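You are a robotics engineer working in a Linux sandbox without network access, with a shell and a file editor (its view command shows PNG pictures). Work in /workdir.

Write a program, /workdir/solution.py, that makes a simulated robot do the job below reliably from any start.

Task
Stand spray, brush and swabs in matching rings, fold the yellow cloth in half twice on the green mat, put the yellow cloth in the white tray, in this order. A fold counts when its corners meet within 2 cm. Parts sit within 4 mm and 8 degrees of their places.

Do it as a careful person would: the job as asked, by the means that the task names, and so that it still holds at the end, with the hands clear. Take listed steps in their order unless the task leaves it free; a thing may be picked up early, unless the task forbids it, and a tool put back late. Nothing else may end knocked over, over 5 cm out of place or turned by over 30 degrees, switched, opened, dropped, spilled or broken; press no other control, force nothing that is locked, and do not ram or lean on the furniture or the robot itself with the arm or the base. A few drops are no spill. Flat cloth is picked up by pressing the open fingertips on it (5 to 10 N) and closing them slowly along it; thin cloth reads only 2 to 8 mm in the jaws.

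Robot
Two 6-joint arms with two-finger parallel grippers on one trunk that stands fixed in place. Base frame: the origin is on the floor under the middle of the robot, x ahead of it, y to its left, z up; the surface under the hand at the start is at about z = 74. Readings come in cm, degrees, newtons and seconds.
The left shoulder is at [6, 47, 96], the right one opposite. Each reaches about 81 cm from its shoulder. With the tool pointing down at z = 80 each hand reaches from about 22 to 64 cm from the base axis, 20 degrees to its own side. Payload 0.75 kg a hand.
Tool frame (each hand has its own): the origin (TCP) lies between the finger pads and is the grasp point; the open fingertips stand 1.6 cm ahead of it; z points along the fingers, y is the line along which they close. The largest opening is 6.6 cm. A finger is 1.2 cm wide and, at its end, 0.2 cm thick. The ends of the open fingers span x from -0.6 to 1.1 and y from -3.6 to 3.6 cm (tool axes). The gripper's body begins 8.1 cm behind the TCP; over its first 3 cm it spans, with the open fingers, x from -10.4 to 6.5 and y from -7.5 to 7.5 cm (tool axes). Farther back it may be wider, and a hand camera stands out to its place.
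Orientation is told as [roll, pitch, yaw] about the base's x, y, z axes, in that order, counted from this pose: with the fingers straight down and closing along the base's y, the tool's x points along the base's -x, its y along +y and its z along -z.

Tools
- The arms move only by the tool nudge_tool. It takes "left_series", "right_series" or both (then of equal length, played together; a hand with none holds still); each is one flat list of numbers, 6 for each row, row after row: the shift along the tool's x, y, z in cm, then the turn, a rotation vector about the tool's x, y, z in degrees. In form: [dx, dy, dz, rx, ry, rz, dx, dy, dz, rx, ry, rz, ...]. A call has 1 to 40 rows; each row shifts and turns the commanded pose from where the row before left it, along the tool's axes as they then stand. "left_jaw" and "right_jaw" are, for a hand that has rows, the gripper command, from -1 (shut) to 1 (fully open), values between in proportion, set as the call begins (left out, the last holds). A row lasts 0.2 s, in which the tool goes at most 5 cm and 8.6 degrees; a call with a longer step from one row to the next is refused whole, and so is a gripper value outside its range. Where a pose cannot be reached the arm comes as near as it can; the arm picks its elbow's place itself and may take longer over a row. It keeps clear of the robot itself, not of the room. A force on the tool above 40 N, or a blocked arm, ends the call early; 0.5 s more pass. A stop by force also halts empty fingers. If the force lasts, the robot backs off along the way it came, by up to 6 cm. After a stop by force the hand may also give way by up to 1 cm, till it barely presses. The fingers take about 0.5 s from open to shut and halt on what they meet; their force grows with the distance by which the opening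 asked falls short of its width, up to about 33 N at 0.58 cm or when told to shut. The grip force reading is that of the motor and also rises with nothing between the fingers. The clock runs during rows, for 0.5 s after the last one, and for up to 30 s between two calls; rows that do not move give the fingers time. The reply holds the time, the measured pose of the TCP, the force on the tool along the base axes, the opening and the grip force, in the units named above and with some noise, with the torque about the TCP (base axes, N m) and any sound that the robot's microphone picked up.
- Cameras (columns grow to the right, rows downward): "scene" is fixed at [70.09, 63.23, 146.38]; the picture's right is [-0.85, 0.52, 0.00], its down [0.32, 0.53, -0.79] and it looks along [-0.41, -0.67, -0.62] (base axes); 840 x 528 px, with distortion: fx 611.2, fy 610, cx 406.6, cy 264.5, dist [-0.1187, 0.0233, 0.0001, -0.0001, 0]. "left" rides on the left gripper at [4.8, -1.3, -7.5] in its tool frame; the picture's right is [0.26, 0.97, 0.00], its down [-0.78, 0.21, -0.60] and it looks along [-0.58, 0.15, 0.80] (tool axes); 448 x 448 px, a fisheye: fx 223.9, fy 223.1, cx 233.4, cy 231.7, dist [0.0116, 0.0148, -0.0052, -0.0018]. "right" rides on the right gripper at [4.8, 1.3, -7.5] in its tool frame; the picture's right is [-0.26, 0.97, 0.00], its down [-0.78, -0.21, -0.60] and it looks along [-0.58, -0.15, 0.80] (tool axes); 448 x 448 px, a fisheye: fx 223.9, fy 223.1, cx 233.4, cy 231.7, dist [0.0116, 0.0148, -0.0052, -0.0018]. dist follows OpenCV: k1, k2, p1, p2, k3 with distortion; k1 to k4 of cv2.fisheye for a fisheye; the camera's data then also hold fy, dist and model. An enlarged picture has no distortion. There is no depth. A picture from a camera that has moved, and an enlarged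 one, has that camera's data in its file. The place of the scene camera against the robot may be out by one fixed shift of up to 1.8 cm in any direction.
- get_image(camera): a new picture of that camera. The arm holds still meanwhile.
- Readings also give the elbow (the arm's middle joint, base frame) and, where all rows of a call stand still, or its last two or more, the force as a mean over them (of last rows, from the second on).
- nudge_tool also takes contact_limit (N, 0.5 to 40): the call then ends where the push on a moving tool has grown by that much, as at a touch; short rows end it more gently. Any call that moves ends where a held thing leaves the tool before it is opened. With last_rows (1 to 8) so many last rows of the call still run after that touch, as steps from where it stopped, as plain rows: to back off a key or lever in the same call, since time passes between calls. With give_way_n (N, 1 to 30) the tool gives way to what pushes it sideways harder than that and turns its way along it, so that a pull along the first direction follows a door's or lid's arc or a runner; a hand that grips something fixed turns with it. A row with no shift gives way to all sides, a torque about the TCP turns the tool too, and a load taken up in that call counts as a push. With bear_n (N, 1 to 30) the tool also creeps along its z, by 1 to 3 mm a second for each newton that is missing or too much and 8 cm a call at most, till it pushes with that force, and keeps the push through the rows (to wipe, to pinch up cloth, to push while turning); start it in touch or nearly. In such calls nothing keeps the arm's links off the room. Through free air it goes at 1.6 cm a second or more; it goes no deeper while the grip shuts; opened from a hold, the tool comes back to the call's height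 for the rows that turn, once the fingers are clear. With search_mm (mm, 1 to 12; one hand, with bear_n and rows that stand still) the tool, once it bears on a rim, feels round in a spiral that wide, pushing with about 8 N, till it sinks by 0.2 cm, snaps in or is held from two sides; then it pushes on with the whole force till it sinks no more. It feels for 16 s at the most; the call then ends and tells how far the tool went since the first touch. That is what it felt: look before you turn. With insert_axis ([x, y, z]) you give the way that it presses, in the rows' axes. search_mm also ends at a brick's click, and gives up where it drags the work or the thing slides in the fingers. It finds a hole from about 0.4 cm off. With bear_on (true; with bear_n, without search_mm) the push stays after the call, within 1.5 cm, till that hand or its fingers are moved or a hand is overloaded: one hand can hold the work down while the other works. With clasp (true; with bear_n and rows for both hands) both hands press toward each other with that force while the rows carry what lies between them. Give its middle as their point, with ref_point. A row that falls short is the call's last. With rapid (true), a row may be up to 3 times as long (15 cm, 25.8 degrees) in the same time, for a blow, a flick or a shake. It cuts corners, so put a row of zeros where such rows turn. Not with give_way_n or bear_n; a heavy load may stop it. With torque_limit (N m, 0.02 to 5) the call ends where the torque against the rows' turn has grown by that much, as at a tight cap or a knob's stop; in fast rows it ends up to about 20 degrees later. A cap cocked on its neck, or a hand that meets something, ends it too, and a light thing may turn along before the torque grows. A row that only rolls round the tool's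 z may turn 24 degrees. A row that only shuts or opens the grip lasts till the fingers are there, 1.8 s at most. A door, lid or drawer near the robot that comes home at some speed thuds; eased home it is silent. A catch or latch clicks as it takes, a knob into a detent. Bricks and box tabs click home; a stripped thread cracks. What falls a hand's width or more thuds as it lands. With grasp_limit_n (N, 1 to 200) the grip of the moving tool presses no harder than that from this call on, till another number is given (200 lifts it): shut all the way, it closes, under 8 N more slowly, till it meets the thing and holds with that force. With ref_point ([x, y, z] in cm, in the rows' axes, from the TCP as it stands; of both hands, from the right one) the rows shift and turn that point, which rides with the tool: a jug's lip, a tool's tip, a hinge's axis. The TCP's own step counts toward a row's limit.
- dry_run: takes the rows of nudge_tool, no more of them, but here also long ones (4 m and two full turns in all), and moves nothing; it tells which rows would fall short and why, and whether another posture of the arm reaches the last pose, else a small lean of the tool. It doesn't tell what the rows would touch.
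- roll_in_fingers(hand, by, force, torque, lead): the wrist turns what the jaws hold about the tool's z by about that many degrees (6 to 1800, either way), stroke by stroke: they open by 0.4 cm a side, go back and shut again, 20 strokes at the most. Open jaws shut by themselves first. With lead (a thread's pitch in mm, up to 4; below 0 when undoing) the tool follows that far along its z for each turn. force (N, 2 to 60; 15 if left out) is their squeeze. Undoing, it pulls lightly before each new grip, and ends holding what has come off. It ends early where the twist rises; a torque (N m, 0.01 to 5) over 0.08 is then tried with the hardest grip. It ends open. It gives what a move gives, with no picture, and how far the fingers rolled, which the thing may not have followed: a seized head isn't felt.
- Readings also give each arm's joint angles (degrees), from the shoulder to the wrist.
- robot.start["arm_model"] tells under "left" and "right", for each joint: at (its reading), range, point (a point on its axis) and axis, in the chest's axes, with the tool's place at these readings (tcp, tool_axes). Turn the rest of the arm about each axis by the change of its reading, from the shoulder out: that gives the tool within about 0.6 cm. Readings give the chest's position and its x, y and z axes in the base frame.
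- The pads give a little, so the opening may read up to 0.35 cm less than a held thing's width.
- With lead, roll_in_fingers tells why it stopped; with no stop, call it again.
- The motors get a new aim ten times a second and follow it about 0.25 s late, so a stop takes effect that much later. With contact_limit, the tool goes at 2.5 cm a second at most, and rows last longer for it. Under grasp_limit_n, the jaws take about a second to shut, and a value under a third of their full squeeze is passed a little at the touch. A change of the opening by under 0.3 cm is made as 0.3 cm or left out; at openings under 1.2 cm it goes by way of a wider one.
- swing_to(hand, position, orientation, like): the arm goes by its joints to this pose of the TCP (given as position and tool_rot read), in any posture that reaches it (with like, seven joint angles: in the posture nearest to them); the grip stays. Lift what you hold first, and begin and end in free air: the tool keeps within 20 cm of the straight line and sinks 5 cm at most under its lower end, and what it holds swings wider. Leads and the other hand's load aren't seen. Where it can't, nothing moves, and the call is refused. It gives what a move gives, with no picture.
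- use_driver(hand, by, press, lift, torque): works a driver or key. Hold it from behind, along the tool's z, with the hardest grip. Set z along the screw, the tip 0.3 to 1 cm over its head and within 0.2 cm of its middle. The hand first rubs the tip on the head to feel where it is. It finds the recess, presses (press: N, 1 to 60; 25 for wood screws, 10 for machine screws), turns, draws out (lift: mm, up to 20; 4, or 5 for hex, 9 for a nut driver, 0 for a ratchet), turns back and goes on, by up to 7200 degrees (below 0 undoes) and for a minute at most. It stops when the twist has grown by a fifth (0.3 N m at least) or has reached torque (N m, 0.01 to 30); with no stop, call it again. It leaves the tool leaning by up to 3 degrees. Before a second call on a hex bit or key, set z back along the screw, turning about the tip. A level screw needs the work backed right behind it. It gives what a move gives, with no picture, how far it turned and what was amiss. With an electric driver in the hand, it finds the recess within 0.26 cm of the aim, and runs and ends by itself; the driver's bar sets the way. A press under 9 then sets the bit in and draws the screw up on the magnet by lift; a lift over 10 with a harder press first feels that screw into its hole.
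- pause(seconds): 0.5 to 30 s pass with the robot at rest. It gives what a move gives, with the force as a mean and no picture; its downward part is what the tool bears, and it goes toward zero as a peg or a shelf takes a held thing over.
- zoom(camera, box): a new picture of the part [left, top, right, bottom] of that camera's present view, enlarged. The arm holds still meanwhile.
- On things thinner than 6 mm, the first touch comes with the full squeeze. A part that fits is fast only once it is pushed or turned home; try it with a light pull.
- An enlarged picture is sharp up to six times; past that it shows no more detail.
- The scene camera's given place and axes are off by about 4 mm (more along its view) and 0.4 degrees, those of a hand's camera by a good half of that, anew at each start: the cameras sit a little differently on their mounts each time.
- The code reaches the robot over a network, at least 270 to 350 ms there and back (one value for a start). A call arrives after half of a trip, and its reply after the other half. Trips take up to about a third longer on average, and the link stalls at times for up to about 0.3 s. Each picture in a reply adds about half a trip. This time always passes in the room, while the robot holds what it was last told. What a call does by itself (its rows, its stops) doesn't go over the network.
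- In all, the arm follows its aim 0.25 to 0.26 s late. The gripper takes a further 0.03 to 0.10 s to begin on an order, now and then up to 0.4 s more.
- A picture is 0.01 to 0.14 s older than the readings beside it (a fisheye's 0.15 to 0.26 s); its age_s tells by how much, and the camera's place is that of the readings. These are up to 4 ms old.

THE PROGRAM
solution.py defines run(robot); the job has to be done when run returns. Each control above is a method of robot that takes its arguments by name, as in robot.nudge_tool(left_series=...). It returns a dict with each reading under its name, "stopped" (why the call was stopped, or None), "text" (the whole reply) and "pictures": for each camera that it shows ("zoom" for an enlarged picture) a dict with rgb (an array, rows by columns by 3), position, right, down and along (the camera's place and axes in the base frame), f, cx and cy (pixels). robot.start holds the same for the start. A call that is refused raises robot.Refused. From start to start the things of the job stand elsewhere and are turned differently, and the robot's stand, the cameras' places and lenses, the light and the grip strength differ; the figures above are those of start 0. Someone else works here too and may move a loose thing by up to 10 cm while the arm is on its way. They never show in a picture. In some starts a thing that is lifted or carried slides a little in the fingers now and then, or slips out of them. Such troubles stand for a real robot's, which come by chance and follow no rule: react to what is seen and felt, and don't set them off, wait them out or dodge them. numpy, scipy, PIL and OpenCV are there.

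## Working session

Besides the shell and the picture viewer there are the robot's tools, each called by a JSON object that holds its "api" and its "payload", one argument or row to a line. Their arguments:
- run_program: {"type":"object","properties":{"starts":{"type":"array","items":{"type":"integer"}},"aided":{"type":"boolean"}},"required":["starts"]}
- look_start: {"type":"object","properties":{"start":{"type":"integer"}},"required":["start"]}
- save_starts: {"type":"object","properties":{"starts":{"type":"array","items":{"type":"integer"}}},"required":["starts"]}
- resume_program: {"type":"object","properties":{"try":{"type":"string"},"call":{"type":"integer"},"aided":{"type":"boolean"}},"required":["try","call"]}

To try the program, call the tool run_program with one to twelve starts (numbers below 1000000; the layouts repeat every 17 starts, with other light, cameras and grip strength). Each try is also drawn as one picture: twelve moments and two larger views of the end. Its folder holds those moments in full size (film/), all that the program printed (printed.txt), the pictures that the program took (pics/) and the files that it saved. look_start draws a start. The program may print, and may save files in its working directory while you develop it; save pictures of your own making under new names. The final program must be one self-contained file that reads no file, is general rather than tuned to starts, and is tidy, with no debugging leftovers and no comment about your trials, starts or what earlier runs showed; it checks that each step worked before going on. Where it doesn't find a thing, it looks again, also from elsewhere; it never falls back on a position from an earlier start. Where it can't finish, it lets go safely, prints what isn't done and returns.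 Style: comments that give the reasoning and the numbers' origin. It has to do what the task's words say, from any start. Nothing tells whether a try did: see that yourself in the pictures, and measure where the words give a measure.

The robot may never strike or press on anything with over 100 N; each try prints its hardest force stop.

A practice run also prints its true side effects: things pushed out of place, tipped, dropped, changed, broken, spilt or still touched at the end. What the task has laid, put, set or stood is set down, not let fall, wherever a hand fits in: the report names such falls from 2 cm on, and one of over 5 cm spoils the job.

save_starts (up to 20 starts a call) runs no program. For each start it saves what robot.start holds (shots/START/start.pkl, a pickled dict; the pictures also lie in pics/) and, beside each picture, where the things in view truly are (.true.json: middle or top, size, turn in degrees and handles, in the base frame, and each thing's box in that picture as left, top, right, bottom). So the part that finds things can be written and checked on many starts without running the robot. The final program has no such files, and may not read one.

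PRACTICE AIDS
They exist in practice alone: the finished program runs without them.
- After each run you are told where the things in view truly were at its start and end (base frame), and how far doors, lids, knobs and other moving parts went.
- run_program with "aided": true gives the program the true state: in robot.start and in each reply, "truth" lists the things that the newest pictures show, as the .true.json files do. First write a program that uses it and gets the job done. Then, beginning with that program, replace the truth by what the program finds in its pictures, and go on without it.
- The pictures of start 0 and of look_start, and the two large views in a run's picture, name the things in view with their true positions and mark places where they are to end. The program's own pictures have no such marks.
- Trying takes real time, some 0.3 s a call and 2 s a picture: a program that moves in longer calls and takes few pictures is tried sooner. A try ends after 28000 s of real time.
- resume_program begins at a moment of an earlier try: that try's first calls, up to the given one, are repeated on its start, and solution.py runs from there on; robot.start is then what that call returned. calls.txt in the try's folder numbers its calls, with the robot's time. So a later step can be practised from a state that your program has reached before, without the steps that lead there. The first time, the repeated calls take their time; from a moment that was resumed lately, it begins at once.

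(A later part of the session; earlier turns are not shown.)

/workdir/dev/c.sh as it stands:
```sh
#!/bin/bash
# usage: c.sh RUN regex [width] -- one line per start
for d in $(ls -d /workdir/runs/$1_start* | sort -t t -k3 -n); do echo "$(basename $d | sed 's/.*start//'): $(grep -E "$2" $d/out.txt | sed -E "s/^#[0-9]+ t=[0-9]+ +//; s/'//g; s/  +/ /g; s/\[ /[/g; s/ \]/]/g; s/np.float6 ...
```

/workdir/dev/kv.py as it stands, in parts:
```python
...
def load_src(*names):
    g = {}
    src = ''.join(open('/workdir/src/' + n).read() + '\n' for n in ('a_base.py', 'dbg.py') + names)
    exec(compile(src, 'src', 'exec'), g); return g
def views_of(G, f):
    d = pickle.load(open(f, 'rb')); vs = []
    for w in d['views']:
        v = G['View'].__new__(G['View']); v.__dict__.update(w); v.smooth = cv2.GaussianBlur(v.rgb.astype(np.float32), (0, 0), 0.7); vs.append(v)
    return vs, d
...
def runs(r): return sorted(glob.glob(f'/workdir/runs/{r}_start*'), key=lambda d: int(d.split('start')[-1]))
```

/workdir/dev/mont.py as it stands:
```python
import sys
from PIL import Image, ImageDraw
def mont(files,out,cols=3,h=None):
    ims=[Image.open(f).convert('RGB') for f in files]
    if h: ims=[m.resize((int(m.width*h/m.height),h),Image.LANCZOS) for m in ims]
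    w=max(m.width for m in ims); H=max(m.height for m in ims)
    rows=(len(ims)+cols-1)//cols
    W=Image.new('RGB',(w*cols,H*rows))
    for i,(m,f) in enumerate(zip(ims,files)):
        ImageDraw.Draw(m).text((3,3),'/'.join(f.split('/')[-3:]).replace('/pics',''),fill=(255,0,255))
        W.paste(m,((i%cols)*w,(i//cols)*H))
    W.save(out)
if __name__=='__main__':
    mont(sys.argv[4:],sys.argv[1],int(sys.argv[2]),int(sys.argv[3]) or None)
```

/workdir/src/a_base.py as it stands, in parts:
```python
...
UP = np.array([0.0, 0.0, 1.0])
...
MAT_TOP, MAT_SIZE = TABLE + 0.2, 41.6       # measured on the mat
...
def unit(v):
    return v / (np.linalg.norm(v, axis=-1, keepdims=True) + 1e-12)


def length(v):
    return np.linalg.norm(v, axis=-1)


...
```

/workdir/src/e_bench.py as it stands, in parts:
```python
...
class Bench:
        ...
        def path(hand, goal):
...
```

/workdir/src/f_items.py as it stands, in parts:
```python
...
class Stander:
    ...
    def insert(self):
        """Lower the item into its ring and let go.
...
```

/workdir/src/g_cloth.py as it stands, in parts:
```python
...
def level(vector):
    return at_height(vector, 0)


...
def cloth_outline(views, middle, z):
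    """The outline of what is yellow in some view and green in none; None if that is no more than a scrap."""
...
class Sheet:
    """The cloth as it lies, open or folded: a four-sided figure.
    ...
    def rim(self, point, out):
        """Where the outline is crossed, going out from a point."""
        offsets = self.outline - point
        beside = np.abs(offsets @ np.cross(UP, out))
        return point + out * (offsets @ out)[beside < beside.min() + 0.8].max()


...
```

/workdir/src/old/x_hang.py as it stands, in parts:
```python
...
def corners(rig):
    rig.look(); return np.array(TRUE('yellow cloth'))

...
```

```bash
cd /workdir; dev/c.sh 020 'FOLD|PINCH|TROUBLE|Trouble' 150 | cut -c1-700; ls runs/020_start*/dbg* | head -30
```

```text
0: FOLD1 c [36.8, 3.7, 74.4] top 75.6 c0 [29.3 20.9 74.5] 3-0 [.6 -1.1 -.2] 2-1 [.4 -1 -.1] 0-1 [.4 32.4 .1] max 33.4|PINCHED R 0 26 .25 [.16 .35 0] [.39 -.28 0]|PINCHED L 0 40 .63 [.18 -.23 0] [.25 -.22 0]|FOLD2 c [38.0, -3.6, 75.2] top 77.8 c0 [34.6 10.3 74.3] 3-0 [-5.7 -3.6 .1] 2-1 [.4 -1.3 -.1] 0-1 [2.8 12.7 -.1] max 14.2|
24: FOLD1 c [38.1, 3.3, 74.4] top 77.3 c0 [31.6 21 74.4] 3-0 [-2.2 -2.5 0] 2-1 [1.2 -2.4 -.1] 0-1 [1.1 32.3 0] max 34.7|PINCHED R 0 26 .24 [.11 .47 0] [.53 -.32 0]|PINCHED L 0 26 .26 [.24 -.11 0] [-.35 -.22 0]|FOLD2 c [38.8, -4.2, 75.3] top 77.7 c0 [32.1 7.6 74.3] 3-0 [-2.5 -3.2 0] 2-1 [-1 2 0] 0-1 [-.7 12 0] max 12.0|
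38: FOLD1 c [37.2, 2.1, 74.4] top 75.6 c0 [29.9 19.1 74.5] 3-0 [.2 -.9 -.2] 2-1 [.3 -.9 -.1] 0-1 [.4 32.4 .1] max 33.3|PINCHED R 0 26 .22 [-.01 .43 0] [.42 -.19 0]|PINCHED L 0 26 .62 [.21 -.07 0] [-.59 -.19 0]|FOLD2 c [37.7, -4.5, 75.0] top 77.0 c0 [29 6.5 74.5] 3-0 [.7 -1.3 -.2] 2-1 [-.4 -.2 .2] 0-1 [-1.8 8.7 .2] max 9.0|
64: FOLD1 c [37.3, 3.9, 74.4] top 75.5 c0 [28.3 20.8 74.3] 3-0 [3 -.9 0] 2-1 [2.9 -.7 0] 0-1 [0 32.4 0] max 33.2|PINCHED R 0 26 .25 [.2 .35 0] [.5 -.23 0]|PINCHED L 0 34 .27 [.23 -.11 0] [.05 -.13 0]|FOLD2 c [40.5, -2.1, 75.2] top 78.0 c0 [29.7 7.1 74.3] 3-0 [11.5 3.2 0] 2-1 [21.9 4.7 0] 0-1 [1.4 7.3 0] max 22.4|
70: FOLD1 c [37.2, 1.4, 74.4] top 75.5 c0 [29.7 18.4 74.5] 3-0 [.2 -.8 -.2] 2-1 [.2 -.8 -.1] 0-1 [.2 32.4 .1] max 33.2|PINCHED R 0 26 .19 [.26 .47 0] [.27 -.03 0]|PINCHED L 0 26 .27 [.28 -.24 0] [-.42 -.21 0]|FOLD2 c [37.4, -4.6, 74.6] top 76.1 c0 [29 6.7 74.6] 3-0 [.1 -.1 -.2] 2-1 [.3 2.2 0] 0-1 [-1.4 9.2 .3] max 9.3|
100: FOLD1 c [37.5, 1.6, 74.4] top 76.3 c0 [31.2 18.8 74.4] 3-0 [-2.3 -1.9 -.1] 2-1 [-1.3 -1.2 -.2] 0-1 [.7 32.3 -.1] max 33.6|PINCHED R 0 26 .22 [.11 .33 0] [.36 -.34 0]|PINCHED L 0 26 .22 [.22 -.4 0] [-.59 -.35 0]|FOLD2 c [37.4, -3.6, 75.1] top 77.5 c0 [34.1 9.7 74.3] 3-0 [-5.6 -2.5 0] 2-1 [-2.5 1.5 0] 0-1 [3.6 12.8 -.1] max 13.3|
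105: FOLD1 c [37.3, 3.5, 74.4] top 75.5 c0 [29.8 20.5 74.5] 3-0 [.3 -.8 -.2] 2-1 [.3 -.7 -.1] 0-1 [.3 32.4 .1] max 33.1|PINCHED R 0 26 .2 [.21 .19 0] [.36 -.17 0]|PINCHED L 0 42 .3 [.11 .05 0] [-.37 -.39 0]|FOLD2 c [38.1, -3.6, 75.3] top 77.3 c0 [30.2 7.4 74.5] 3-0 [.6 -.4 -.2] 2-1 [1.1 2.9 0] 0-1 [-.8 9.5 .2] max 9.5|
128: FOLD1 c [37.2, 3.8, 74.4] top 75.6 c0 [28.9 19.9 74.3] 3-0 [3.1 1.1 0] 2-1 [-2 1.3 0] 0-1 [-1.4 32.3 0] max 33.4|PINCHED R 0 26 .22 [.26 .17 0] [.44 -.17 0]|PINCHED L 0 36 .29 [-.13 -.1 0] [-.37 -.19 0]|FOLD2 c [37.2, -3.8, 74.9] top 77.3 c0 [27.5 6.2 74.3] 3-0 [2.6 .4 0] 2-1 [-2.6 -.7 0] 0-1 [-4.8 5.9 0] max 7.6|
141: FOLD1 c [36.8, 1.8, 74.4] top 75.6 c0 [29.4 18.9 74.5] 3-0 [.2 -1 -.2] 2-1 [.3 -.9 -.1] 0-1 [.5 32.4 .1] max 33.3|PINCHED R 0 26 .66 [.22 .1 0] [.22 -.07 0]|PINCHED L 0 26 .35 [.24 -.21 0] [-.43 -.35 0]|FOLD2 c [36.3, -4.9, 75.6] top 78.8 c0 [28.9 6.2 74.4] 3-0 [.2 -3.9 -.1] 2-1 [-.3 -.2 -.2] 0-1 [0 11.4 -.1] max 11.6|
runs/020_start0/dbg_008_map.png
runs/020_start0/dbg_025_up1.png
runs/020_start0/dbg_035_map.png
runs/020_start0/dbg_037_FOLD1_right.png
runs/020_start0/dbg_050_pinch.png
runs/020_start0/dbg_061_pinch.png
runs/020_start0/dbg_064_up2.png
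runs/020_start0/dbg_075_FOLD2_right.png
runs/020_start100/dbg_008_map.png
runs/020_start100/dbg_026_up1.png
runs/020_start100/dbg_036_map.png
runs/020_start100/dbg_038_FOLD1_right.png
runs/020_start100/dbg_051_pinch.png
runs/020_start100/dbg_065_pinch.png
runs/020_start100/dbg_068_up2.png
runs/020_start100/dbg_079_FOLD2_right.png
runs/020_start105/dbg_008_map.png
runs/020_start105/dbg_031_up1.png
runs/020_start105/dbg_041_map.png
runs/020_start105/dbg_043_FOLD1_right.png
runs/020_start105/dbg_057_pinch.png
runs/020_start105/dbg_068_pinch.png
runs/020_start105/dbg_071_up2.png
runs/020_start105/dbg_082_FOLD2_right.png
runs/020_start128/dbg_008_map.png
runs/020_start128/dbg_032_up1.png
runs/020_start128/dbg_042_map.png
runs/020_start128/dbg_044_FOLD1_right.png
runs/020_start128/dbg_058_pinch.png
runs/020_start128/dbg_070_pinch.png
```

```bash
cd /workdir; for r in 029 030 031; do echo == $r; dev/c.sh $r 'FOLD1|FOLD2' 110 "s/c0 \[[^]]*\] //; s/ top .*//" | cut -c1-260; done
```

```text
== 029
0: FOLD1 c [45.2, 5.4, 74.4]|FOLD2 c [54.2, 5.1, 74.7]|
19: FOLD1 c [45.1, 5.7, 74.4]|FOLD2 c [53.6, 5.1, 74.7]|
37: FOLD1 c [44.8, 6.2, 74.4]|FOLD2 c [53.1, 5.8, 75.0]|
55: FOLD1 c [44.9, 6.2, 74.4]|FOLD2 c [54.4, 5.5, 74.7]|
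73: FOLD1 c [45.0, 5.4, 74.4]|FOLD2 c [54.6, 5.2, 74.7]|
91: FOLD1 c [45.5, 4.7, 74.5]|FOLD2 c [55.2, 3.7, 74.7]|
109: FOLD1 c [44.8, 6.0, 74.4]|FOLD2 c [54.0, 5.9, 74.9]|
128: FOLD1 c [44.8, 6.0, 74.4]|FOLD2 c [53.9, 6.0, 74.7]|
146: FOLD1 c [44.9, 5.3, 74.4]|FOLD2 c [54.0, 4.3, 74.7]|
164: FOLD1 c [44.8, 5.5, 74.4]|FOLD2 c [54.2, 5.5, 74.9]|
182: FOLD1 c [46.0, 5.3, 74.5]|FOLD2 c [55.8, 4.6, 74.7]|
202: FOLD1 c [45.3, 5.8, 74.4]|FOLD2 c [55.7, 5.0, 74.7]|
== 030
1: FOLD1 c [44.7, 5.9, 74.4]|FOLD2 x [1.5 1.1 -.3] y [-.2 -.8 -.6] z [.1 .5 2.1] max 2.8|
25: FOLD1 c [45.4, 5.6, 74.4]|FOLD2 x [1.6 1.5 .3] y [.6 -.6 -1] z [.1 .3 .9] max 2.2|
47: FOLD1 c [45.5, 6.2, 74.4]|FOLD2 x [.9 3.1 -11.1] y [.5 -.5 -5.9] z [.2 .1 .7] max 15.2|
65: FOLD1 c [45.1, 5.0, 74.4]|FOLD2 x [.6 -3.6 1.6] y [.8 -2.8 -2.1] z [.2 .2 1.1] max 5.5|
84: FOLD1 c [45.8, 4.6, 74.5]|FOLD2 x [2.4 2.1 .9] y [.9 -1.7 -.1] z [.1 .1 1.6] max 2.8|
85: FOLD1 c [44.9, 5.6, 74.4]|FOLD2 x [.6 2.2 -9.4] y [1.2 1.1 -4.3] z [.2 .5 .4] max 12.8|
104: FOLD1 c [45.4, 5.0, 74.4]|FOLD2 x [2.8 2.9 -8.8] y [1.7 -.3 -6.5] z [.1 .2 .4] max 14.2|
122: FOLD1 c [44.5, 6.5, 74.4]|FOLD2 x [.8 3.1 1.2] y [.3 -.7 -.9] z [.3 .2 1.7] max 3.2|
140: FOLD1 c [44.9, 6.2, 74.4]|FOLD2 x [.9 1.9 .8] y [.5 -.2 .1] z [.2 .2 .5] max 1.9|
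158: FOLD1 c [44.7, 5.7, 74.4]|FOLD2 x [.9 3.5 1.9] y [1.7 -3.6 -.9] z [.2 1.5 .5] max 6.0|
176: FOLD1 c [45.0, 3.8, 74.5]|
194: FOLD1 c [45.5, 6.2, 74.4]|
== 031
0: FOLD1 0-3 [1.4 .6 .2] 1-2 [1.2 .3 .2]|FOLD2 x [1.2 .6 -1.6] y [.7 1.7 1.3] z [.2 .5 1.9] max 3.3|
19: FOLD1 0-3 [1.8 .5 .1] 1-2 [1.5 .1 .1]|FOLD2 x [1.5 1.2 -.2] y [.7 -.1 -.2] z [.1 .4 1.9] max 2.6|
37: FOLD1 0-3 [2.1 .8 .1] 1-2 [1.7 .1 .2]|FOLD2 x [2 1.2 -.4] y [.8 -.1 -.6] z [.1 .3 1.9] max 3.3|
55: FOLD1 0-3 [1.6 0 .1] 1-2 [1.7 .3 .1]|FOLD2 x [1.5 -.5 -.7] y [.1 .8 -.1] z [.1 .4 1.8] max 2.8|
74: FOLD1 0-3 [-.2 1 .2] 1-2 [-.5 -2.8 .1]|FOLD2 x [-1.4 -1.5 -3.6] y [1 -.7 1.9] z [.2 1.5 2.1] max 4.6|
92: FOLD1 0-3 [1.4 .8 .1] 1-2 [1.3 -1.4 .2]|FOLD2 x [1 .3 -1.4] y [.6 -.4 1] z [.2 .4 1.9] max 3.0|
110: 
128: FOLD1 0-3 [.6 .8 .2] 1-2 [.5 .4 .1]|FOLD2 x [1.1 1.7 .3] y [1 2.2 1.9] z [.2 .6 1.9] max 2.8|
146: 
164: FOLD1 0-3 [.6 .8 .2] 1-2 [.5 .2 .1]|FOLD2 x [-.8 -3.1 -4.5] y [1.6 .7 -.1] z [.2 1.6 1.8] max 4.8|
182: FOLD1 0-3 [-1 5.1 -.1] 1-2 [-1.4 .3 0]|FOLD2 x [-4.8 -.9 -14.8] y [8.6 5.2 -3.3] z [-.1 .5 1.9] max 16.3|
202: FOLD1 0-3 [-2 8.5 -.1] 1-2 [-2.5 .5 0]|FOLD2 x [-3.7 -10 -9.7] y [8.7 3.8 4.5] z [-.1 2.2 .9] max 10.9|
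```

```bash
cd /workdir; for s in 1 21 39 57 75 93 111 129 147 203; do echo -n "$s: "; grep -E 'FOLD2|IRONED|gripped|laid|TRAY x|DRAG' runs/034_start$s/out.txt | sed -E 's/^#[0-9]+ t=([0-9]+) +([A-Za-z0-9]+).* z \[ *([-0-9.]+) +([-0-9.]+) +([-0-9.]+) *\].*/\1 \2 \4 \5 |/' | tr '\n' ' '; echo; done; cat runs/032_start*/out.txt | cut -c1-200 | grep -v locate | head -40; cat src/old/x_iron.py
```

```text
1: 145 FOLD2 0.2 1.2 | 169 IRONED 0.2 1.2 | 213 gripped 0.1 1. | 232 laid 0.3 1.3 | 236 TRAY 0.3 1.3 | 264 DRAG 0.1 2.3 | 
21: 138 FOLD2 0.3 0.7 | 161 IRONED 0.4 0.5 | 205 gripped 0.4 0.5 | 223 laid 0.3 0.5 | 228 TRAY 0.3 0.5 | 255 DRAG 0.3 0.4 | 
39: 162 FOLD2 1.5 1.7 | 191 IRONED 1.4 0.7 | 238 gripped 1.2 0.7 | 258 laid 0.4 0.1 | 268 TRAY 0.7 0.7 | 297 DRAG 1.1 1.1 | 
57: 159 FOLD2 0.3 2.1 | 188 IRONED 0.2 1.6 | 233 gripped 0.3 1.8 | 252 laid 0.5 1.8 | 266 TRAY 0.4 1.7 | 294 DRAG 0.1 0.7 | 
75: 158 FOLD2 2.1 1.7 | 181 IRONED 2.2 1.3 | 226 gripped 2.2 1.3 | 245 laid 2. 1.3 | 251 TRAY 2. 1.3 | 279 DRAG 2. 1.5 | 
93: 134 FOLD2 1.2 1.8 | 158 IRONED 1.2 1.7 | 202 gripped 1.4 1.7 | 220 laid 1.4 1.8 | 225 TRAY 1.4 1.8 | 253 DRAG 1.3 1.7 | 
111: 148 FOLD2 0.1 1.9 | 176 IRONED 0. 1.6 | 220 gripped 0.1 1.6 | 239 laid 0.4 1.4 | 248 TRAY 0.1 1.3 | 276 DRAG 0. 2.9 | 
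129: 136 FOLD2 0.8 1.7 | 164 IRONED 0.3 1.7 | 208 gripped 0.3 1.5 | 227 laid 0.5 1.5 | 236 TRAY 0.1 1.1 | 264 DRAG 0. 0.8 | 
147: 173 FOLD2 1.1 1.5 | 196 IRONED 1. 1.4 | 240 gripped 1.1 1.6 | 257 laid 1.3 1.7 | 262 TRAY 1.3 1.7 | 289 DRAG 1.1 1.3 | 
203: 139 FOLD2 1.4 1.9 | 168 IRONED 1.3 1.6 | 213 gripped 1.3 1.7 | 232 laid 0.8 1.3 | 242 TRAY 0.7 1.3 | 271 DRAG 0. 0.4 | 
#4 t=144 mat [47.35 -1.81 74.2 ] 0.0 [-0.11 -0.41 -0.26] [0.11 0.41 0.08]
#6 t=147 START x [ 1.5  1.2 -0.2] y [ 0.6 -0.2 -0.2] z [0.1 0.4 1.9] max 2.6 top 77.4
#11 t=157   over x [1.5 1.2 1.2] y [ 0.6 -0.2 -0.3] z [0.1 0.4 1.4] max 1.9 top 77.4
#13 t=160   pressed x [1.5 1.2 1.6] y [ 0.6 -0.2 -0.4] z [0.1 0.2 0.5] max 1.7 top 77.5
#13 t=160 [ 0.82 -1.1  -1.64]
#15 t=162   lifted x [1.7 1.4 1.1] y [ 0.6 -0.3 -0.3] z [0.1 0.3 1.5] max 1.9 top 77.4
#17 t=165    text: None ['left hand out of reach, approached as far as the arm can: row 5 (row 5: the arm is stretched; short by 1.5 cm and 5.0 degrees)']
#20 t=165 wipe x [1.7 1.4 1.1] y [ 0.6 -0.3 -0.3] z [0.1 0.3 1.5] max 1.9 top 77.4
#25 t=174   over x [1.7 1.4 1.6] y [ 0.6 -0.3 -0.4] z [0.1 0.3 1. ] max 1.9 top 77.4
#27 t=184   pressed x [1.6 1.4 1.7] y [ 0.6 -0.3 -0.4] z [0.  0.1 0. ] max 1.7 top 77.5
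#27 t=184 [ 1.19 -1.17 -1.62]
#30 t=187   lifted x [1.7 1.3 1.6] y [ 0.6 -0.1 -0.2] z [0.1 0.3 0.8] max 1.8 top 77.4
#32 t=190    text: None ['left hand out of reach, approached as far as the arm can: row 5 (row 5: the arm is stretched; short by 0.5 cm and 2.0 degrees)']
#35 t=190 hold x [1.7 1.3 1.6] y [ 0.6 -0.1 -0.2] z [0.1 0.3 0.8] max 1.8 top 77.4
#40 t=200   over x [1.7 1.3 1.6] y [ 0.6 -0.1 -0.2] z [0.1 0.3 0.8] max 1.8 top 77.4
#41 t=202    text: None ['left hand out of reach, approached as far as the arm can: row 8 (row 8: joint 2 at its end (1 is at the shoulder); short by 0.0 cm and 0.0 degrees)']
#42 t=202   pressed x [1.7 1.3 1.6] y [ 0.6 -0.1 -0.2] z [0.1 0.3 0.5] max 1.8 top 77.4
#42 t=202 [ 1.05 -4.11 -0.85]
#45 t=206   lifted x [1.7 1.3 1.5] y [ 0.6 -0.1 -0.2] z [0.1 0.3 0.8] max 1.8 top 77.4
#47 t=209    text: None ['left hand out of reach, approached as far as the arm can: row 6 (row 6: joint 2, 3 at its end (1 is at the shoulder); short by 0.7 cm and 3.0 degrees)']
#50 t=209 hold2 x [1.7 1.3 1.5] y [ 0.6 -0.1 -0.2] z [0.1 0.3 0.8] max 1.8 top 77.4
#53 t=234    text: None ['left hand out of reach, approached as far as the arm can: row 2 (row 2: joint 2 at its end (1 is at the shoulder); short by 1.9 cm and 5.0 degrees)']
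#56 t=234 later x [1.7 1.3 1.5] y [ 0.6 -0.1 -0.2] z [0.1 0.3 0.8] max 1.8 top 77.4
def run(robot):
    robot = LOG.wrap(robot)
    try:
        s0 = _pickle.load(open('/workdir/shots/2/start.pkl', 'rb')); robot.start.setdefault('arm_model', s0['arm_model'])
        for k in ('chest position', 'chest axes'): robot.start.setdefault(k, s0[k])
        bench = Bench(robot); bench.survey(); rig = bench.rig; F = Folder(bench); L, R = rig.hands; away = heading(0)
        bench.travel({R: bench.parked(R)}, step=4.0)
        STACK(rig, 'START', away)
        def look(tag):
            c = CORNERS(rig); bench.travel({L: (at_height(c[0] + [2, 5, 0], TABLE + 14), tool_axes(20, 10))}, step=4.0)
            v = bench.locate(L); LOG.image(rig.enlarge(L, v, [c[0] - [3, 5, 0]], 8).rgb, tag); STACK(rig, tag, away)
        for tag, force, wait, dy in (('wipe', 3, 0, 1.0), ('hold', 10, 8, 1.0), ('hold2', 10, 0, 4.0)):
            c = CORNERS(rig); spot = at_height(c[2] - [2.2, dy, 0], MAT_TOP + 0.8)
            t = Touch(L, spot, heading(90), 0); F.hover([t], 0)
            rig.move({L: [t.pose(spot + UP * z + away * x, t.axes) for x, z in ((0, 3), (0, 0.5), (2.9, 0.3))]}, step=0.5, hold=1); STACK(rig, '  over', away)
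            rig.stay([L], 8 + wait * 4, **bearing_down([t], force)); STACK(rig, '  pressed', away); P(t.point - c[2]); t.spot = t.point
            F.lift([t], 3); STACK(rig, '  lifted', away); look(tag)
        rig.robot.pause(seconds=20); look('later')
    except Exception as e:
        import traceback; P('TROUBLE', traceback.format_exc()[-700:])
    finally:
        LOG.save()
```

```bash
cd /workdir; for r in 022 023 024 025 026 028 029 030 031; do echo "== $r: $(grep -hE 'V = dict' -A1 $(ls -d runs/${r}_start* | head -1)/solution.py | cut -c1-420 | tr '\n' ' ' | sed 's/  */ /g')"; done; sed -n '111,148p' src/old/x_turn.py | cut -c1-260
```

```text
== 022:  V = dict(mode=('slow', 'steps')[VAR % 2], force=(5, 9)[VAR // 2 % 2], e=(5.5, 8)[VAR // 3 % 2], H=H, fwd=fwd, carry=('drag', 'hang')[VAR // 6 % 2]); P('V', V) bench = Bench(robot); bench.survey(); rig = bench.rig; mat = bench.mat 
== 023:  V = dict(mode='slow', force=8, e=8.0, H=(6, 10)[VAR % 2], roll=(45, 0, 45)[VAR // 4 % 3], d=(2.4, 3.2)[VAR // 2 % 2], carry='drag'); P('V', V) bench = Bench(robot); bench.survey(); rig = bench.rig; mat = bench.mat 
== 024:  V = dict(mode='slow', force=8, e=(8.0, 6.0)[VAR % 2], H=(8, 11)[VAR // 2 % 2], roll=(5.5, 8, 11)[VAR // 4 % 3], d=3.2, short=0.3, carry='drag'); P('V', V) bench = Bench(robot); bench.survey(); rig = bench.rig; mat = bench.mat 
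== 025:  V = dict(mode='slow', force=8, w=(4.1, 4.45)[VAR // 2 % 2], e=(9.0, 10.3, 11.6)[VAR // 4 % 3], dip=VAR % 2, H=8, roll=10, d=3.3, short=0.0, dT=(2.5, 3.4)[VAR % 2], rT=(14, 8)[VAR // 2 % 2], carry='drag'); P('V', V) bench = Bench(robot); bench.survey(); rig = bench.rig; mat = bench.mat 
== 026:  V = dict(turn=VAR % 2, extra=(2, 6)[VAR // 2 % 2], d1=(2.4, 3.0, 2.0)[VAR // 4 % 3], d2=(3.0, 2.5, 3.5)[VAR // 4 % 3], spread=0.0, dT=3.0, rT=10, carry='drag'); P('V', V) bench = Bench(robot); bench.survey(); rig = bench.rig; mat = bench.mat 
== 028:  V = dict(mode='slow', force=8, w=4.45, e=(2.6, 4.5)[VAR % 2], e2=2.2, lean=14, H=17, d=(2.6, 3.3)[VAR // 2 % 2], roll=(10, 14, 7.5)[VAR // 4 % 3], over=-0.5, dT=(2.5, 3.2)[VAR // 3 % 2], rT=12, carry=('drag', 'hang')[(VAR + VAR // 2) % 2]); P('V', V) bench = Bench(robot); bench.survey(); rig = bench.rig; mat = bench.mat 
== 029:  V = dict(e=3.0, e2=2.2, H=9, d=(3.3, 4.2)[VAR % 2], roll=(7.5, 10.5)[VAR // 2 % 2], first='RL'[VAR // 4 % 2], wipe=VAR // 3 % 2, over=-0.3, dT=3.2, rT=12, L=11, HT=(6, 8)[VAR % 2]); P('V', V) bench = Bench(robot); bench.survey(); rig = bench.rig; mat = bench.mat 
== 030:  V = dict(e=3.0, e2=2.4, H=9, d=(4.2, 3.6)[VAR // 6 % 2], roll=(10.5, 14, 's')[VAR % 3], pre=((0, 1.5), (1.5, 3))[VAR // 3 % 2], fwd=(0, 3)[VAR % 2], over=0.0); P('V', V) bench = Bench(robot); bench.survey(); rig = bench.rig; mat = bench.mat 
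== 031:  V = dict(e=3.0, e2=2.4, H=9, d=4.0, roll=11, lean=20, free='ABC'[VAR % 3], pull=(0, 6)[VAR // 3 % 2], over=-1.0, skew=(8, -8)[VAR // 6 % 2], T=((20, 2.2, 4), (14, 2.6, 5))[VAR % 2], HT=7); P('V', V) bench = Bench(robot); bench.survey(); rig = bench.rig; mat = bench.mat 
def flip2(F, bench, sheet, V):
    rig, R, L, mat = F.rig, bench.right, bench.left, bench.mat; o = sheet.outline
    c = np.array(TRUE('yellow cloth')); c[:, 2] = MAT_TOP; a, b = (c[1] + c[2]) / 2, (c[0] + c[3]) / 2
    away = unit(b - a); right = np.cross(away, UP)
    wide = ((o[np.abs((o - a) @ away - 2.5) < 1] - a) @ right).max()
    def rim(e):
        m = a + right * e; return m - away * ((o[np.abs((o - m) @ right) < 1] - m) @ -away).max()
    bench.travel({h: (at_height([31, a[1] - 8 + 14 * h.side], TABLE + 18), tool_axes(90 * h.side)) for h in rig.hands}, step=4.0)
    tR = pinch(F, R, rim(wide - V['e2']), -away, V['d'], 2, V['roll'], yaw=-90, lean=10, lift=1.0)
    rig.move({R: [tR.pose(at_height(tR.grip + away * V['pre'][0], MAT_TOP + V['pre'][1]), tR.axes)]}, step=1.0, hold=1)
    def aside():
        k = np.array(TRUE('yellow cloth')); P('  corner', k[1] - c[1], k[2] - c[2]); LOG.keep('hoverL', rig.look(L), rig.look(R), rig.look())
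        return rim(V['e']) + right * ((k[1] + k[2]) / 2 - a) @ np.outer(right, right) if False else rim(V['e']) + right * (((k[1] + k[2]) / 2 - a) @ right)
    tL = pinch(F, L, rim(V['e']), -away, V['d'], 2, V['roll'], yaw=90, lean=10, lift=1.0, aside=aside)
    k = np.array(TRUE('yellow cloth')); ts = [tL, tR]; insets = [level(t.grip - a) for t in ts]
    lateral = (tL.point - (k[1] + k[2]) / 2) @ right; slide = lateral - insets[0] @ right; insets[0] = insets[0] + right * slide
    P('  insets', *insets, 'wide %.1f slide %.1f' % (wide, slide))
    SCENE(rig, 'both', (ts[0].point + ts[1].point) / 2 + UP * 4, 16)
    ps = [t.point for t in ts]
    def targets(b): return [at_height(b + mirrored(i, away) + away * V['over'], MAT_TOP + 1.1) for i in insets]
    ends = targets(b)
    def pose(k, x):
        t = ts[k]; f = x if x < 0.5 else 0.5 + np.sin(np.pi * (x - 0.5)) / 2
        return reachable(t, ps[k] + f * (ends[k] - ps[k]) + UP * V['H'] * np.sin(np.pi * x), t.rolled(t.roll))
    rig.move({t.hand: [pose(k, x) for x in np.linspace(0.05, 0.8, 16)] for k, t in enumerate(ts)}, step=1.2, hold=1); LOG.keep('near', bench.locate(L), bench.locate(R), rig.look())
    c2 = np.array(TRUE('yellow cloth')); ends = targets((c2[0] + c2[3]) / 2)
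    rig.move({t.hand: [pose(k, x) for x in np.linspace(0.85, 0.999, 4)] for k, t in enumerate(ts)}, step=0.8, hold=1)
    SCENE(rig, 'down2', (ts[0].point + ts[1].point) / 2 - away * 5, 14)
    P('  moved', level(c2[0] - c[0]), 'miss', *[t.point - e for t, e in zip(ts, ends)], L.opening, R.opening)
    for t in ts: set_free(F, t, 4, 4.5)
    STACK(rig, 'FREED', away)
    for t in ts: F.lift(t, 1.0)
    rig.move({t.hand: [reachable(t, at_height(t.point + away * V['fwd'], MAT_TOP + 6), t.hand.pose[1])] for t in ts}, step=0.8)
    rig.move({h: [(h.pose[0] + UP * 7 - right * 6 * h.side - away * 6, h.pose[1])] for h in rig.hands}, step=2)
    return away

TRIALS = dict(B=(12, 3.2, 3, 0.5), C=(7, 3.2, 5, 0.3), D=('s', 3.2, 5, 0.3), E=(35, 1.8, 4, 0.3), F=(20, 2.2, 4, 0.3), G=(4, 4.4, 6, 0.3), H=(42, 1.2, 4, 0.0), I=(12, 2.0, 4, 0.5), J=(25, 3.2, 4, 0.6))
```

```bash
cd /workdir; python3 dev/mont.py /tmp/m.png 4 330 $(for s in 1 39 93 165; do ls runs/034_start$s/dbg_*_far1.png; done; for s in 1 39 93 165; do ls runs/034_start$s/dbg_*_near1.png; done); sed -n '/def second_fold/,/def put/p' src/old/x_two_031.py | grep -n -A12 "free'" | cut -c1-230 | head -24
```

```text
(no output)
```

View /tmp/m.png

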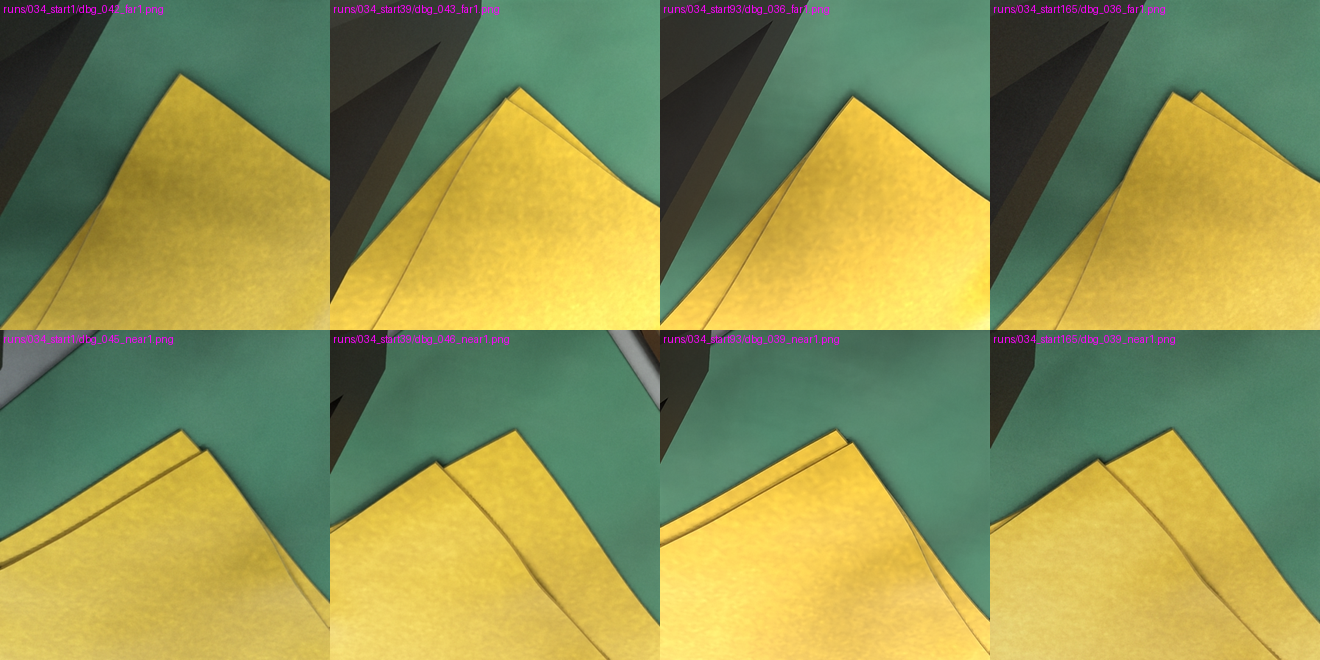

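```bash
cd /workdir; grep -n -B1 -A9 "V\['free'\]" src/old/x_two_031.py | cut -c1-250 | head -30; dev/c.sh 034 'rolls|swept' 150 | cut -c1-250; sed -n '138,147p' src/old/x_hang.py | cut -c1-260
```

```text
101-    P('  moved', level(k2[0] - k[0]), 'miss', *[t.point - e for t, e in zip(ts, ends)], L.opening, R.opening, 'c1', rel(ts[0], k2[1]), 'c2', rel(ts[0], k2[2]))
102:    if V['free'] == 'B':
103-        rig.move({h: [(h.pose[0] + away * 1.6, h.pose[1])] for h in rig.hands}, step=0.6, hold=1, jaws={h: 4.0 for h in rig.hands})
104-        rig.move({t.hand: [t.within_reach(at_height(t.point + away * 2.5, MAT_TOP + 1.6), t.hand.pose[1])] for t in ts}, step=0.6)
105:    elif V['free'] == 'A':
106-        rig.move({h: [(h.pose[0] + away * 0.7 + UP * 0.3, h.pose[1])] for h in rig.hands}, step=0.5, hold=1, jaws={h: 2.6 for h in rig.hands})
107-    else:
108-        o0 = 0.3
109-        for o in (2.2, 4.2, 6.2):
110-            rig.move({t.hand: [(t.hand.pose[0] + (o - o0) / 2 * t.hand.pose[1][:, 1] * np.sign(t.hand.pose[1][:, 1] @ away), t.hand.pose[1])] for t in ts}, step=0.6, jaws={h: o for h in rig.hands}); o0 = o
111-    STACK(rig, '  opened', away)
112-    rig.move({t.hand: [t.within_reach(t.point + UP * 5.5, t.hand.pose[1])] for t in ts}, step=1.0)
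113-    rig.move({h: [(h.pose[0] + UP * 7 - right * 6 * h.side - away * 6, h.pose[1])] for h in rig.hands}, step=2)
114-    return away
1: swept (0.3, .1, -.1, .0, .0, -.3) (0.4, .4, .2, -.1, -.3, -.7) [.27, .38]|rolls [6, 36]|swept (0.2, .2, .2, -.2) [.45]|
21: swept (0.3, -.1, -.0, .2, .0, -.5) (0.2, .2, .1, .0, .2, -.5) [.75, .27]|rolls [0, 40]|swept (0.3, .2, .1, -.2) [.3]|
39: swept (0.2, .2, .0, .1, .0, -.4) (0.4, .2, .2, .2, -.1, -.7) [.46, .23]|rolls [10, 20]|swept (0.4, .1, .3, -.1) [.38]|
57: swept (0.2, .2, .1, .2, -.1, -.2) (0.2, .4, .1, -.0, -.0, -.3) [.27, .7]|rolls [8, 30]|swept (0.2, .2, .2, -.2) [.88]|
75: swept (0.2, .2, .1, -.1, -.2, -.4) (0.2, .3, .0, .3, -.1, -.6) [.73, .62]|rolls [10, 26]|swept (0.2, .3, -.5) [.81]|
93: swept (0.2, .1, -.0, .2, -.0, -.3) (0.2, .3, .3, .2, -.1, -.5) [.53, .17]|rolls [8, 36]|swept (0.3, .3, -.1) [.31]|
111: swept (0.4, .3, .0, -.0, -.2, -.1) (0.3, .3, .2, .0, -.2, -.5) [.28, .22]|rolls [6, 36]|swept (0.1, .2, -.2) [.78]|
129: swept (0.3, .0, .0, .1, -.2, -.4) (0.3, .4, .1, -.0, -.2, -.3) [.88, .48]|rolls [6, 40]|swept (0.1, .3, -.3) [.45]|
147: swept (0.1, .3, -.3, -.1, -.1, -.1) (0.3, .3, .2, -.0, -.2, -.5) [.34, .86]|rolls [8, 30]|swept (0.2, .2, .1) [.23]|
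165: swept (0.2, .2, -.3, -.1, .1, -.1) (0.2, .5, .2, -.2, -.2, .2) [.84, .21]|rolls [12, 26]|swept (0.2, .1, -.0) [.29]|
185: swept (0.2, .1, .0, -.0, .1, -.6) (0.3, .3, .3, .0, -.1, -.7) [.88, .59]|rolls [6, 24]|swept (0.3, .2, .2) [.32]|
203: swept (0.4, .1, .1, -.2, -.3, .2) (0.4, .3, .2, -.2, -.4, -.3) [.3, .16]|rolls [4, 44]|swept (0.3, .3, .1) [.21]|
def top_drag(F, hand, spot, shift, layers, force=3):
    t = Touch(hand, at_height(spot, MAT_TOP + layers * LAYER), heading(90)); F.hover([t], 4); F.drag(t, level(shift), force)

def square(F, hand, start, shift):
    t = Touch(hand, at_height(start, MAT_TOP + 0.1), unit(shift)); F.hover([t], 4); F.press(t, 3); goal = start + shift
    for _ in range(2):
        rest = level(goal - t.point)
        if length(rest) > 0.2: F.rig.push({hand: rest}, int(length(rest) / 0.6) + 1, **t.bearing_down(3))
    F.rig.push({hand: -unit(shift) * 0.8}, 1); F.lift(t, 3)
```

```bash
cd /workdir; python3 dev/mont.py /tmp/m.png 4 330 $(for s in 1 21 39 93 111 129 147 165; do ls runs/034_start$s/dbg_*_pinch.png | head -1; done)
```

```text
(no output)
```

View /tmp/m.png

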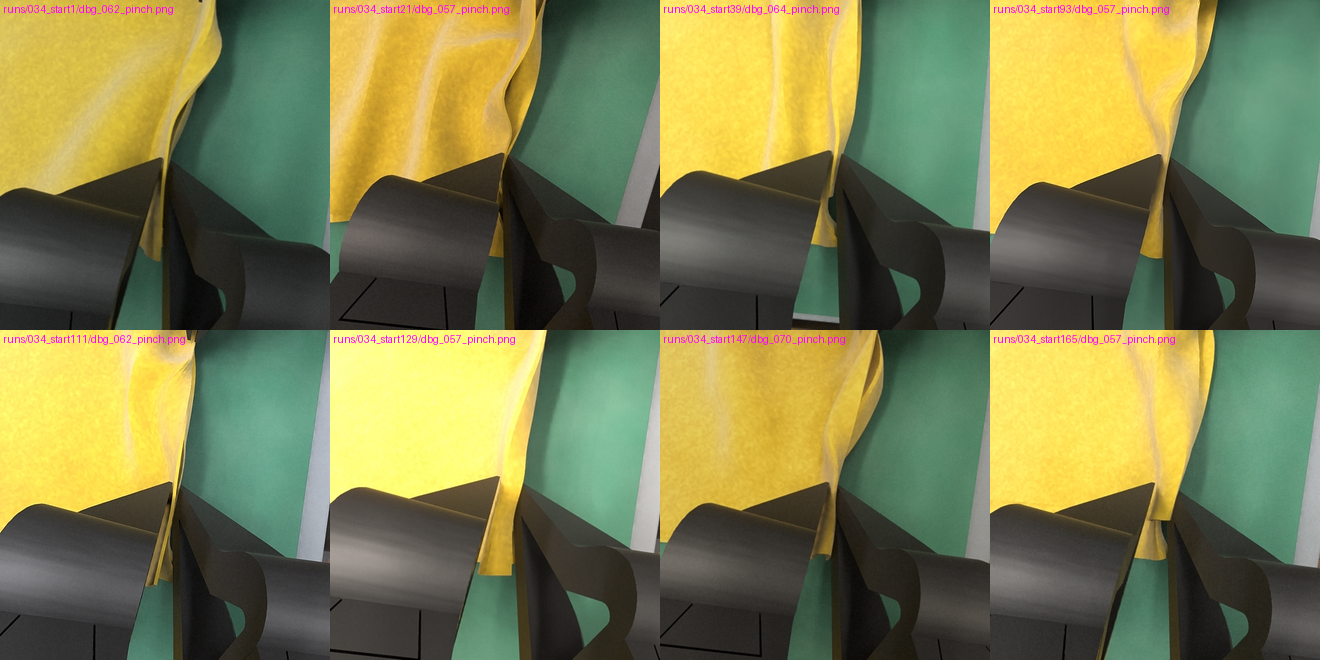

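```bash
cd /workdir; cat > dev/t12.py <<'E'
import sys; sys.path.insert(0,'/workdir/dev')
from kv import *
G = load_src('b_rig.py','c_mat.py','d_solids.py','e_bench.py','f_items.py','g_cloth.py'); globals().update({k:G[k] for k in ('cloth_outline','Sheet','MAT_TOP','unit','level','UP','length')})
for d in runs('034'):
    fs = sorted(glob.glob(d+'/keep_*_see.pkl'))
    vs1, k1 = views_of(G, fs[1]); vs, k = views_of(G, fs[2]); c1 = np.array(k1['truth']['own_corners']); c = np.array(k['truth']['own_corners'])
    mid = np.array([47,4,74.2])
    s1 = Sheet(cloth_outline(vs1, mid, MAT_TOP+0.4)); s = Sheet(cloth_outline(vs, mid, MAT_TOP+0.6))
    away = unit(s1.corners[3]-s1.corners[0]); right = np.cross(away, UP)
    off = level(s1.corners[0] - (c1[2] if (c1[2]-c1[1])@away<0 else c1[2]))   # my frame minus truth
    cr = [s.rim(level(c[3]+off)+UP*74.8 + right*e - away*10, -away) @ away for e in (2.0, 4, 8, 13)]
    x = (c + off) @ away
    L = length(c1[3]-c1[2])
    print(d[-8:], 'c3 moved', ((c[3]-c1[3])[:2]).round(1), 'L %.1f'%L, 'crease', (x[3]-np.array(cr)).round(1), 'c2 %.1f z %.1f'%(x[2]-x[3], c[2][2]-c[3][2]), 'pred %.1f'%(L-2*(x[3]-cr[0])), 'c1-c0 %.1f z %.1f'%(x[1]-x[0], c[1][2]-c[3][2]), 'pred %.1f'%(L-2*(x[0]-cr[0])))
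E
python3 dev/t12.py
```

```text
4_start1 c3 moved [0. 0.] L 32.2 crease [14.  14.  14.1 13.8] c2 2.9 z 1.2 pred 4.2 c1-c0 2.1 z 0.2 pred 2.3
_start21 c3 moved [0. 0.] L 32.2 crease [14.9 14.9 14.9 14.7] c2 -0.1 z 0.5 pred 2.4 c1-c0 -1.0 z 0.4 pred -1.8
_start39 c3 moved [0. 0.] L 32.3 crease [16.8 16.9 16.9 16.8] c2 -1.4 z 0.7 pred -1.3 c1-c0 -1.1 z 1.4 pred -0.7
_start57 c3 moved [0. 0.] L 32.4 crease [14.8 14.7 14.7 14.4] c2 1.9 z 1.6 pred 2.7 c1-c0 0.6 z 0.2 pred -0.1
_start75 c3 moved [0. 0.] L 32.2 crease [16.  15.9 16.  16. ] c2 -0.6 z 1.3 pred 0.2 c1-c0 -0.2 z 2.2 pred 0.5
_start93 c3 moved [0. 0.] L 32.1 crease [14.9 14.6 14.2 13.6] c2 1.1 z 1.7 pred 2.4 c1-c0 0.4 z 1.2 pred -1.7
start111 c3 moved [0. 0.] L 32.3 crease [14.1 14.  13.7 13.3] c2 2.4 z 1.6 pred 4.2 c1-c0 2.0 z 0.0 pred 1.2
start129 c3 moved [0. 0.] L 32.4 crease [14.1 14.3 14.1 13.8] c2 2.9 z 1.7 pred 4.1 c1-c0 1.9 z 0.3 pred 2.2
start147 c3 moved [0. 0.] L 32.3 crease [14.7 14.6 14.4 14.1] c2 2.5 z 1.4 pred 3.0 c1-c0 2.2 z 1.0 pred 2.1
start165 c3 moved [0. 0.] L 32.4 crease [16.8 16.8 16.7 16.2] c2 -8.4 z 0.4 pred -1.1 c1-c0 0.8 z 1.6 pred -1.0
start185 c3 moved [0. 0.] L 32.3 crease [16.  16.  15.8 15.4] c2 -6.1 z 0.2 pred 0.3 c1-c0 0.4 z 1.5 pred 0.2
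start203 c3 moved [0. 0.] L 32.4 crease [15.2 15.1 14.9 14.4] c2 1.0 z 1.6 pred 1.9 c1-c0 1.3 z 1.3 pred 1.7
```

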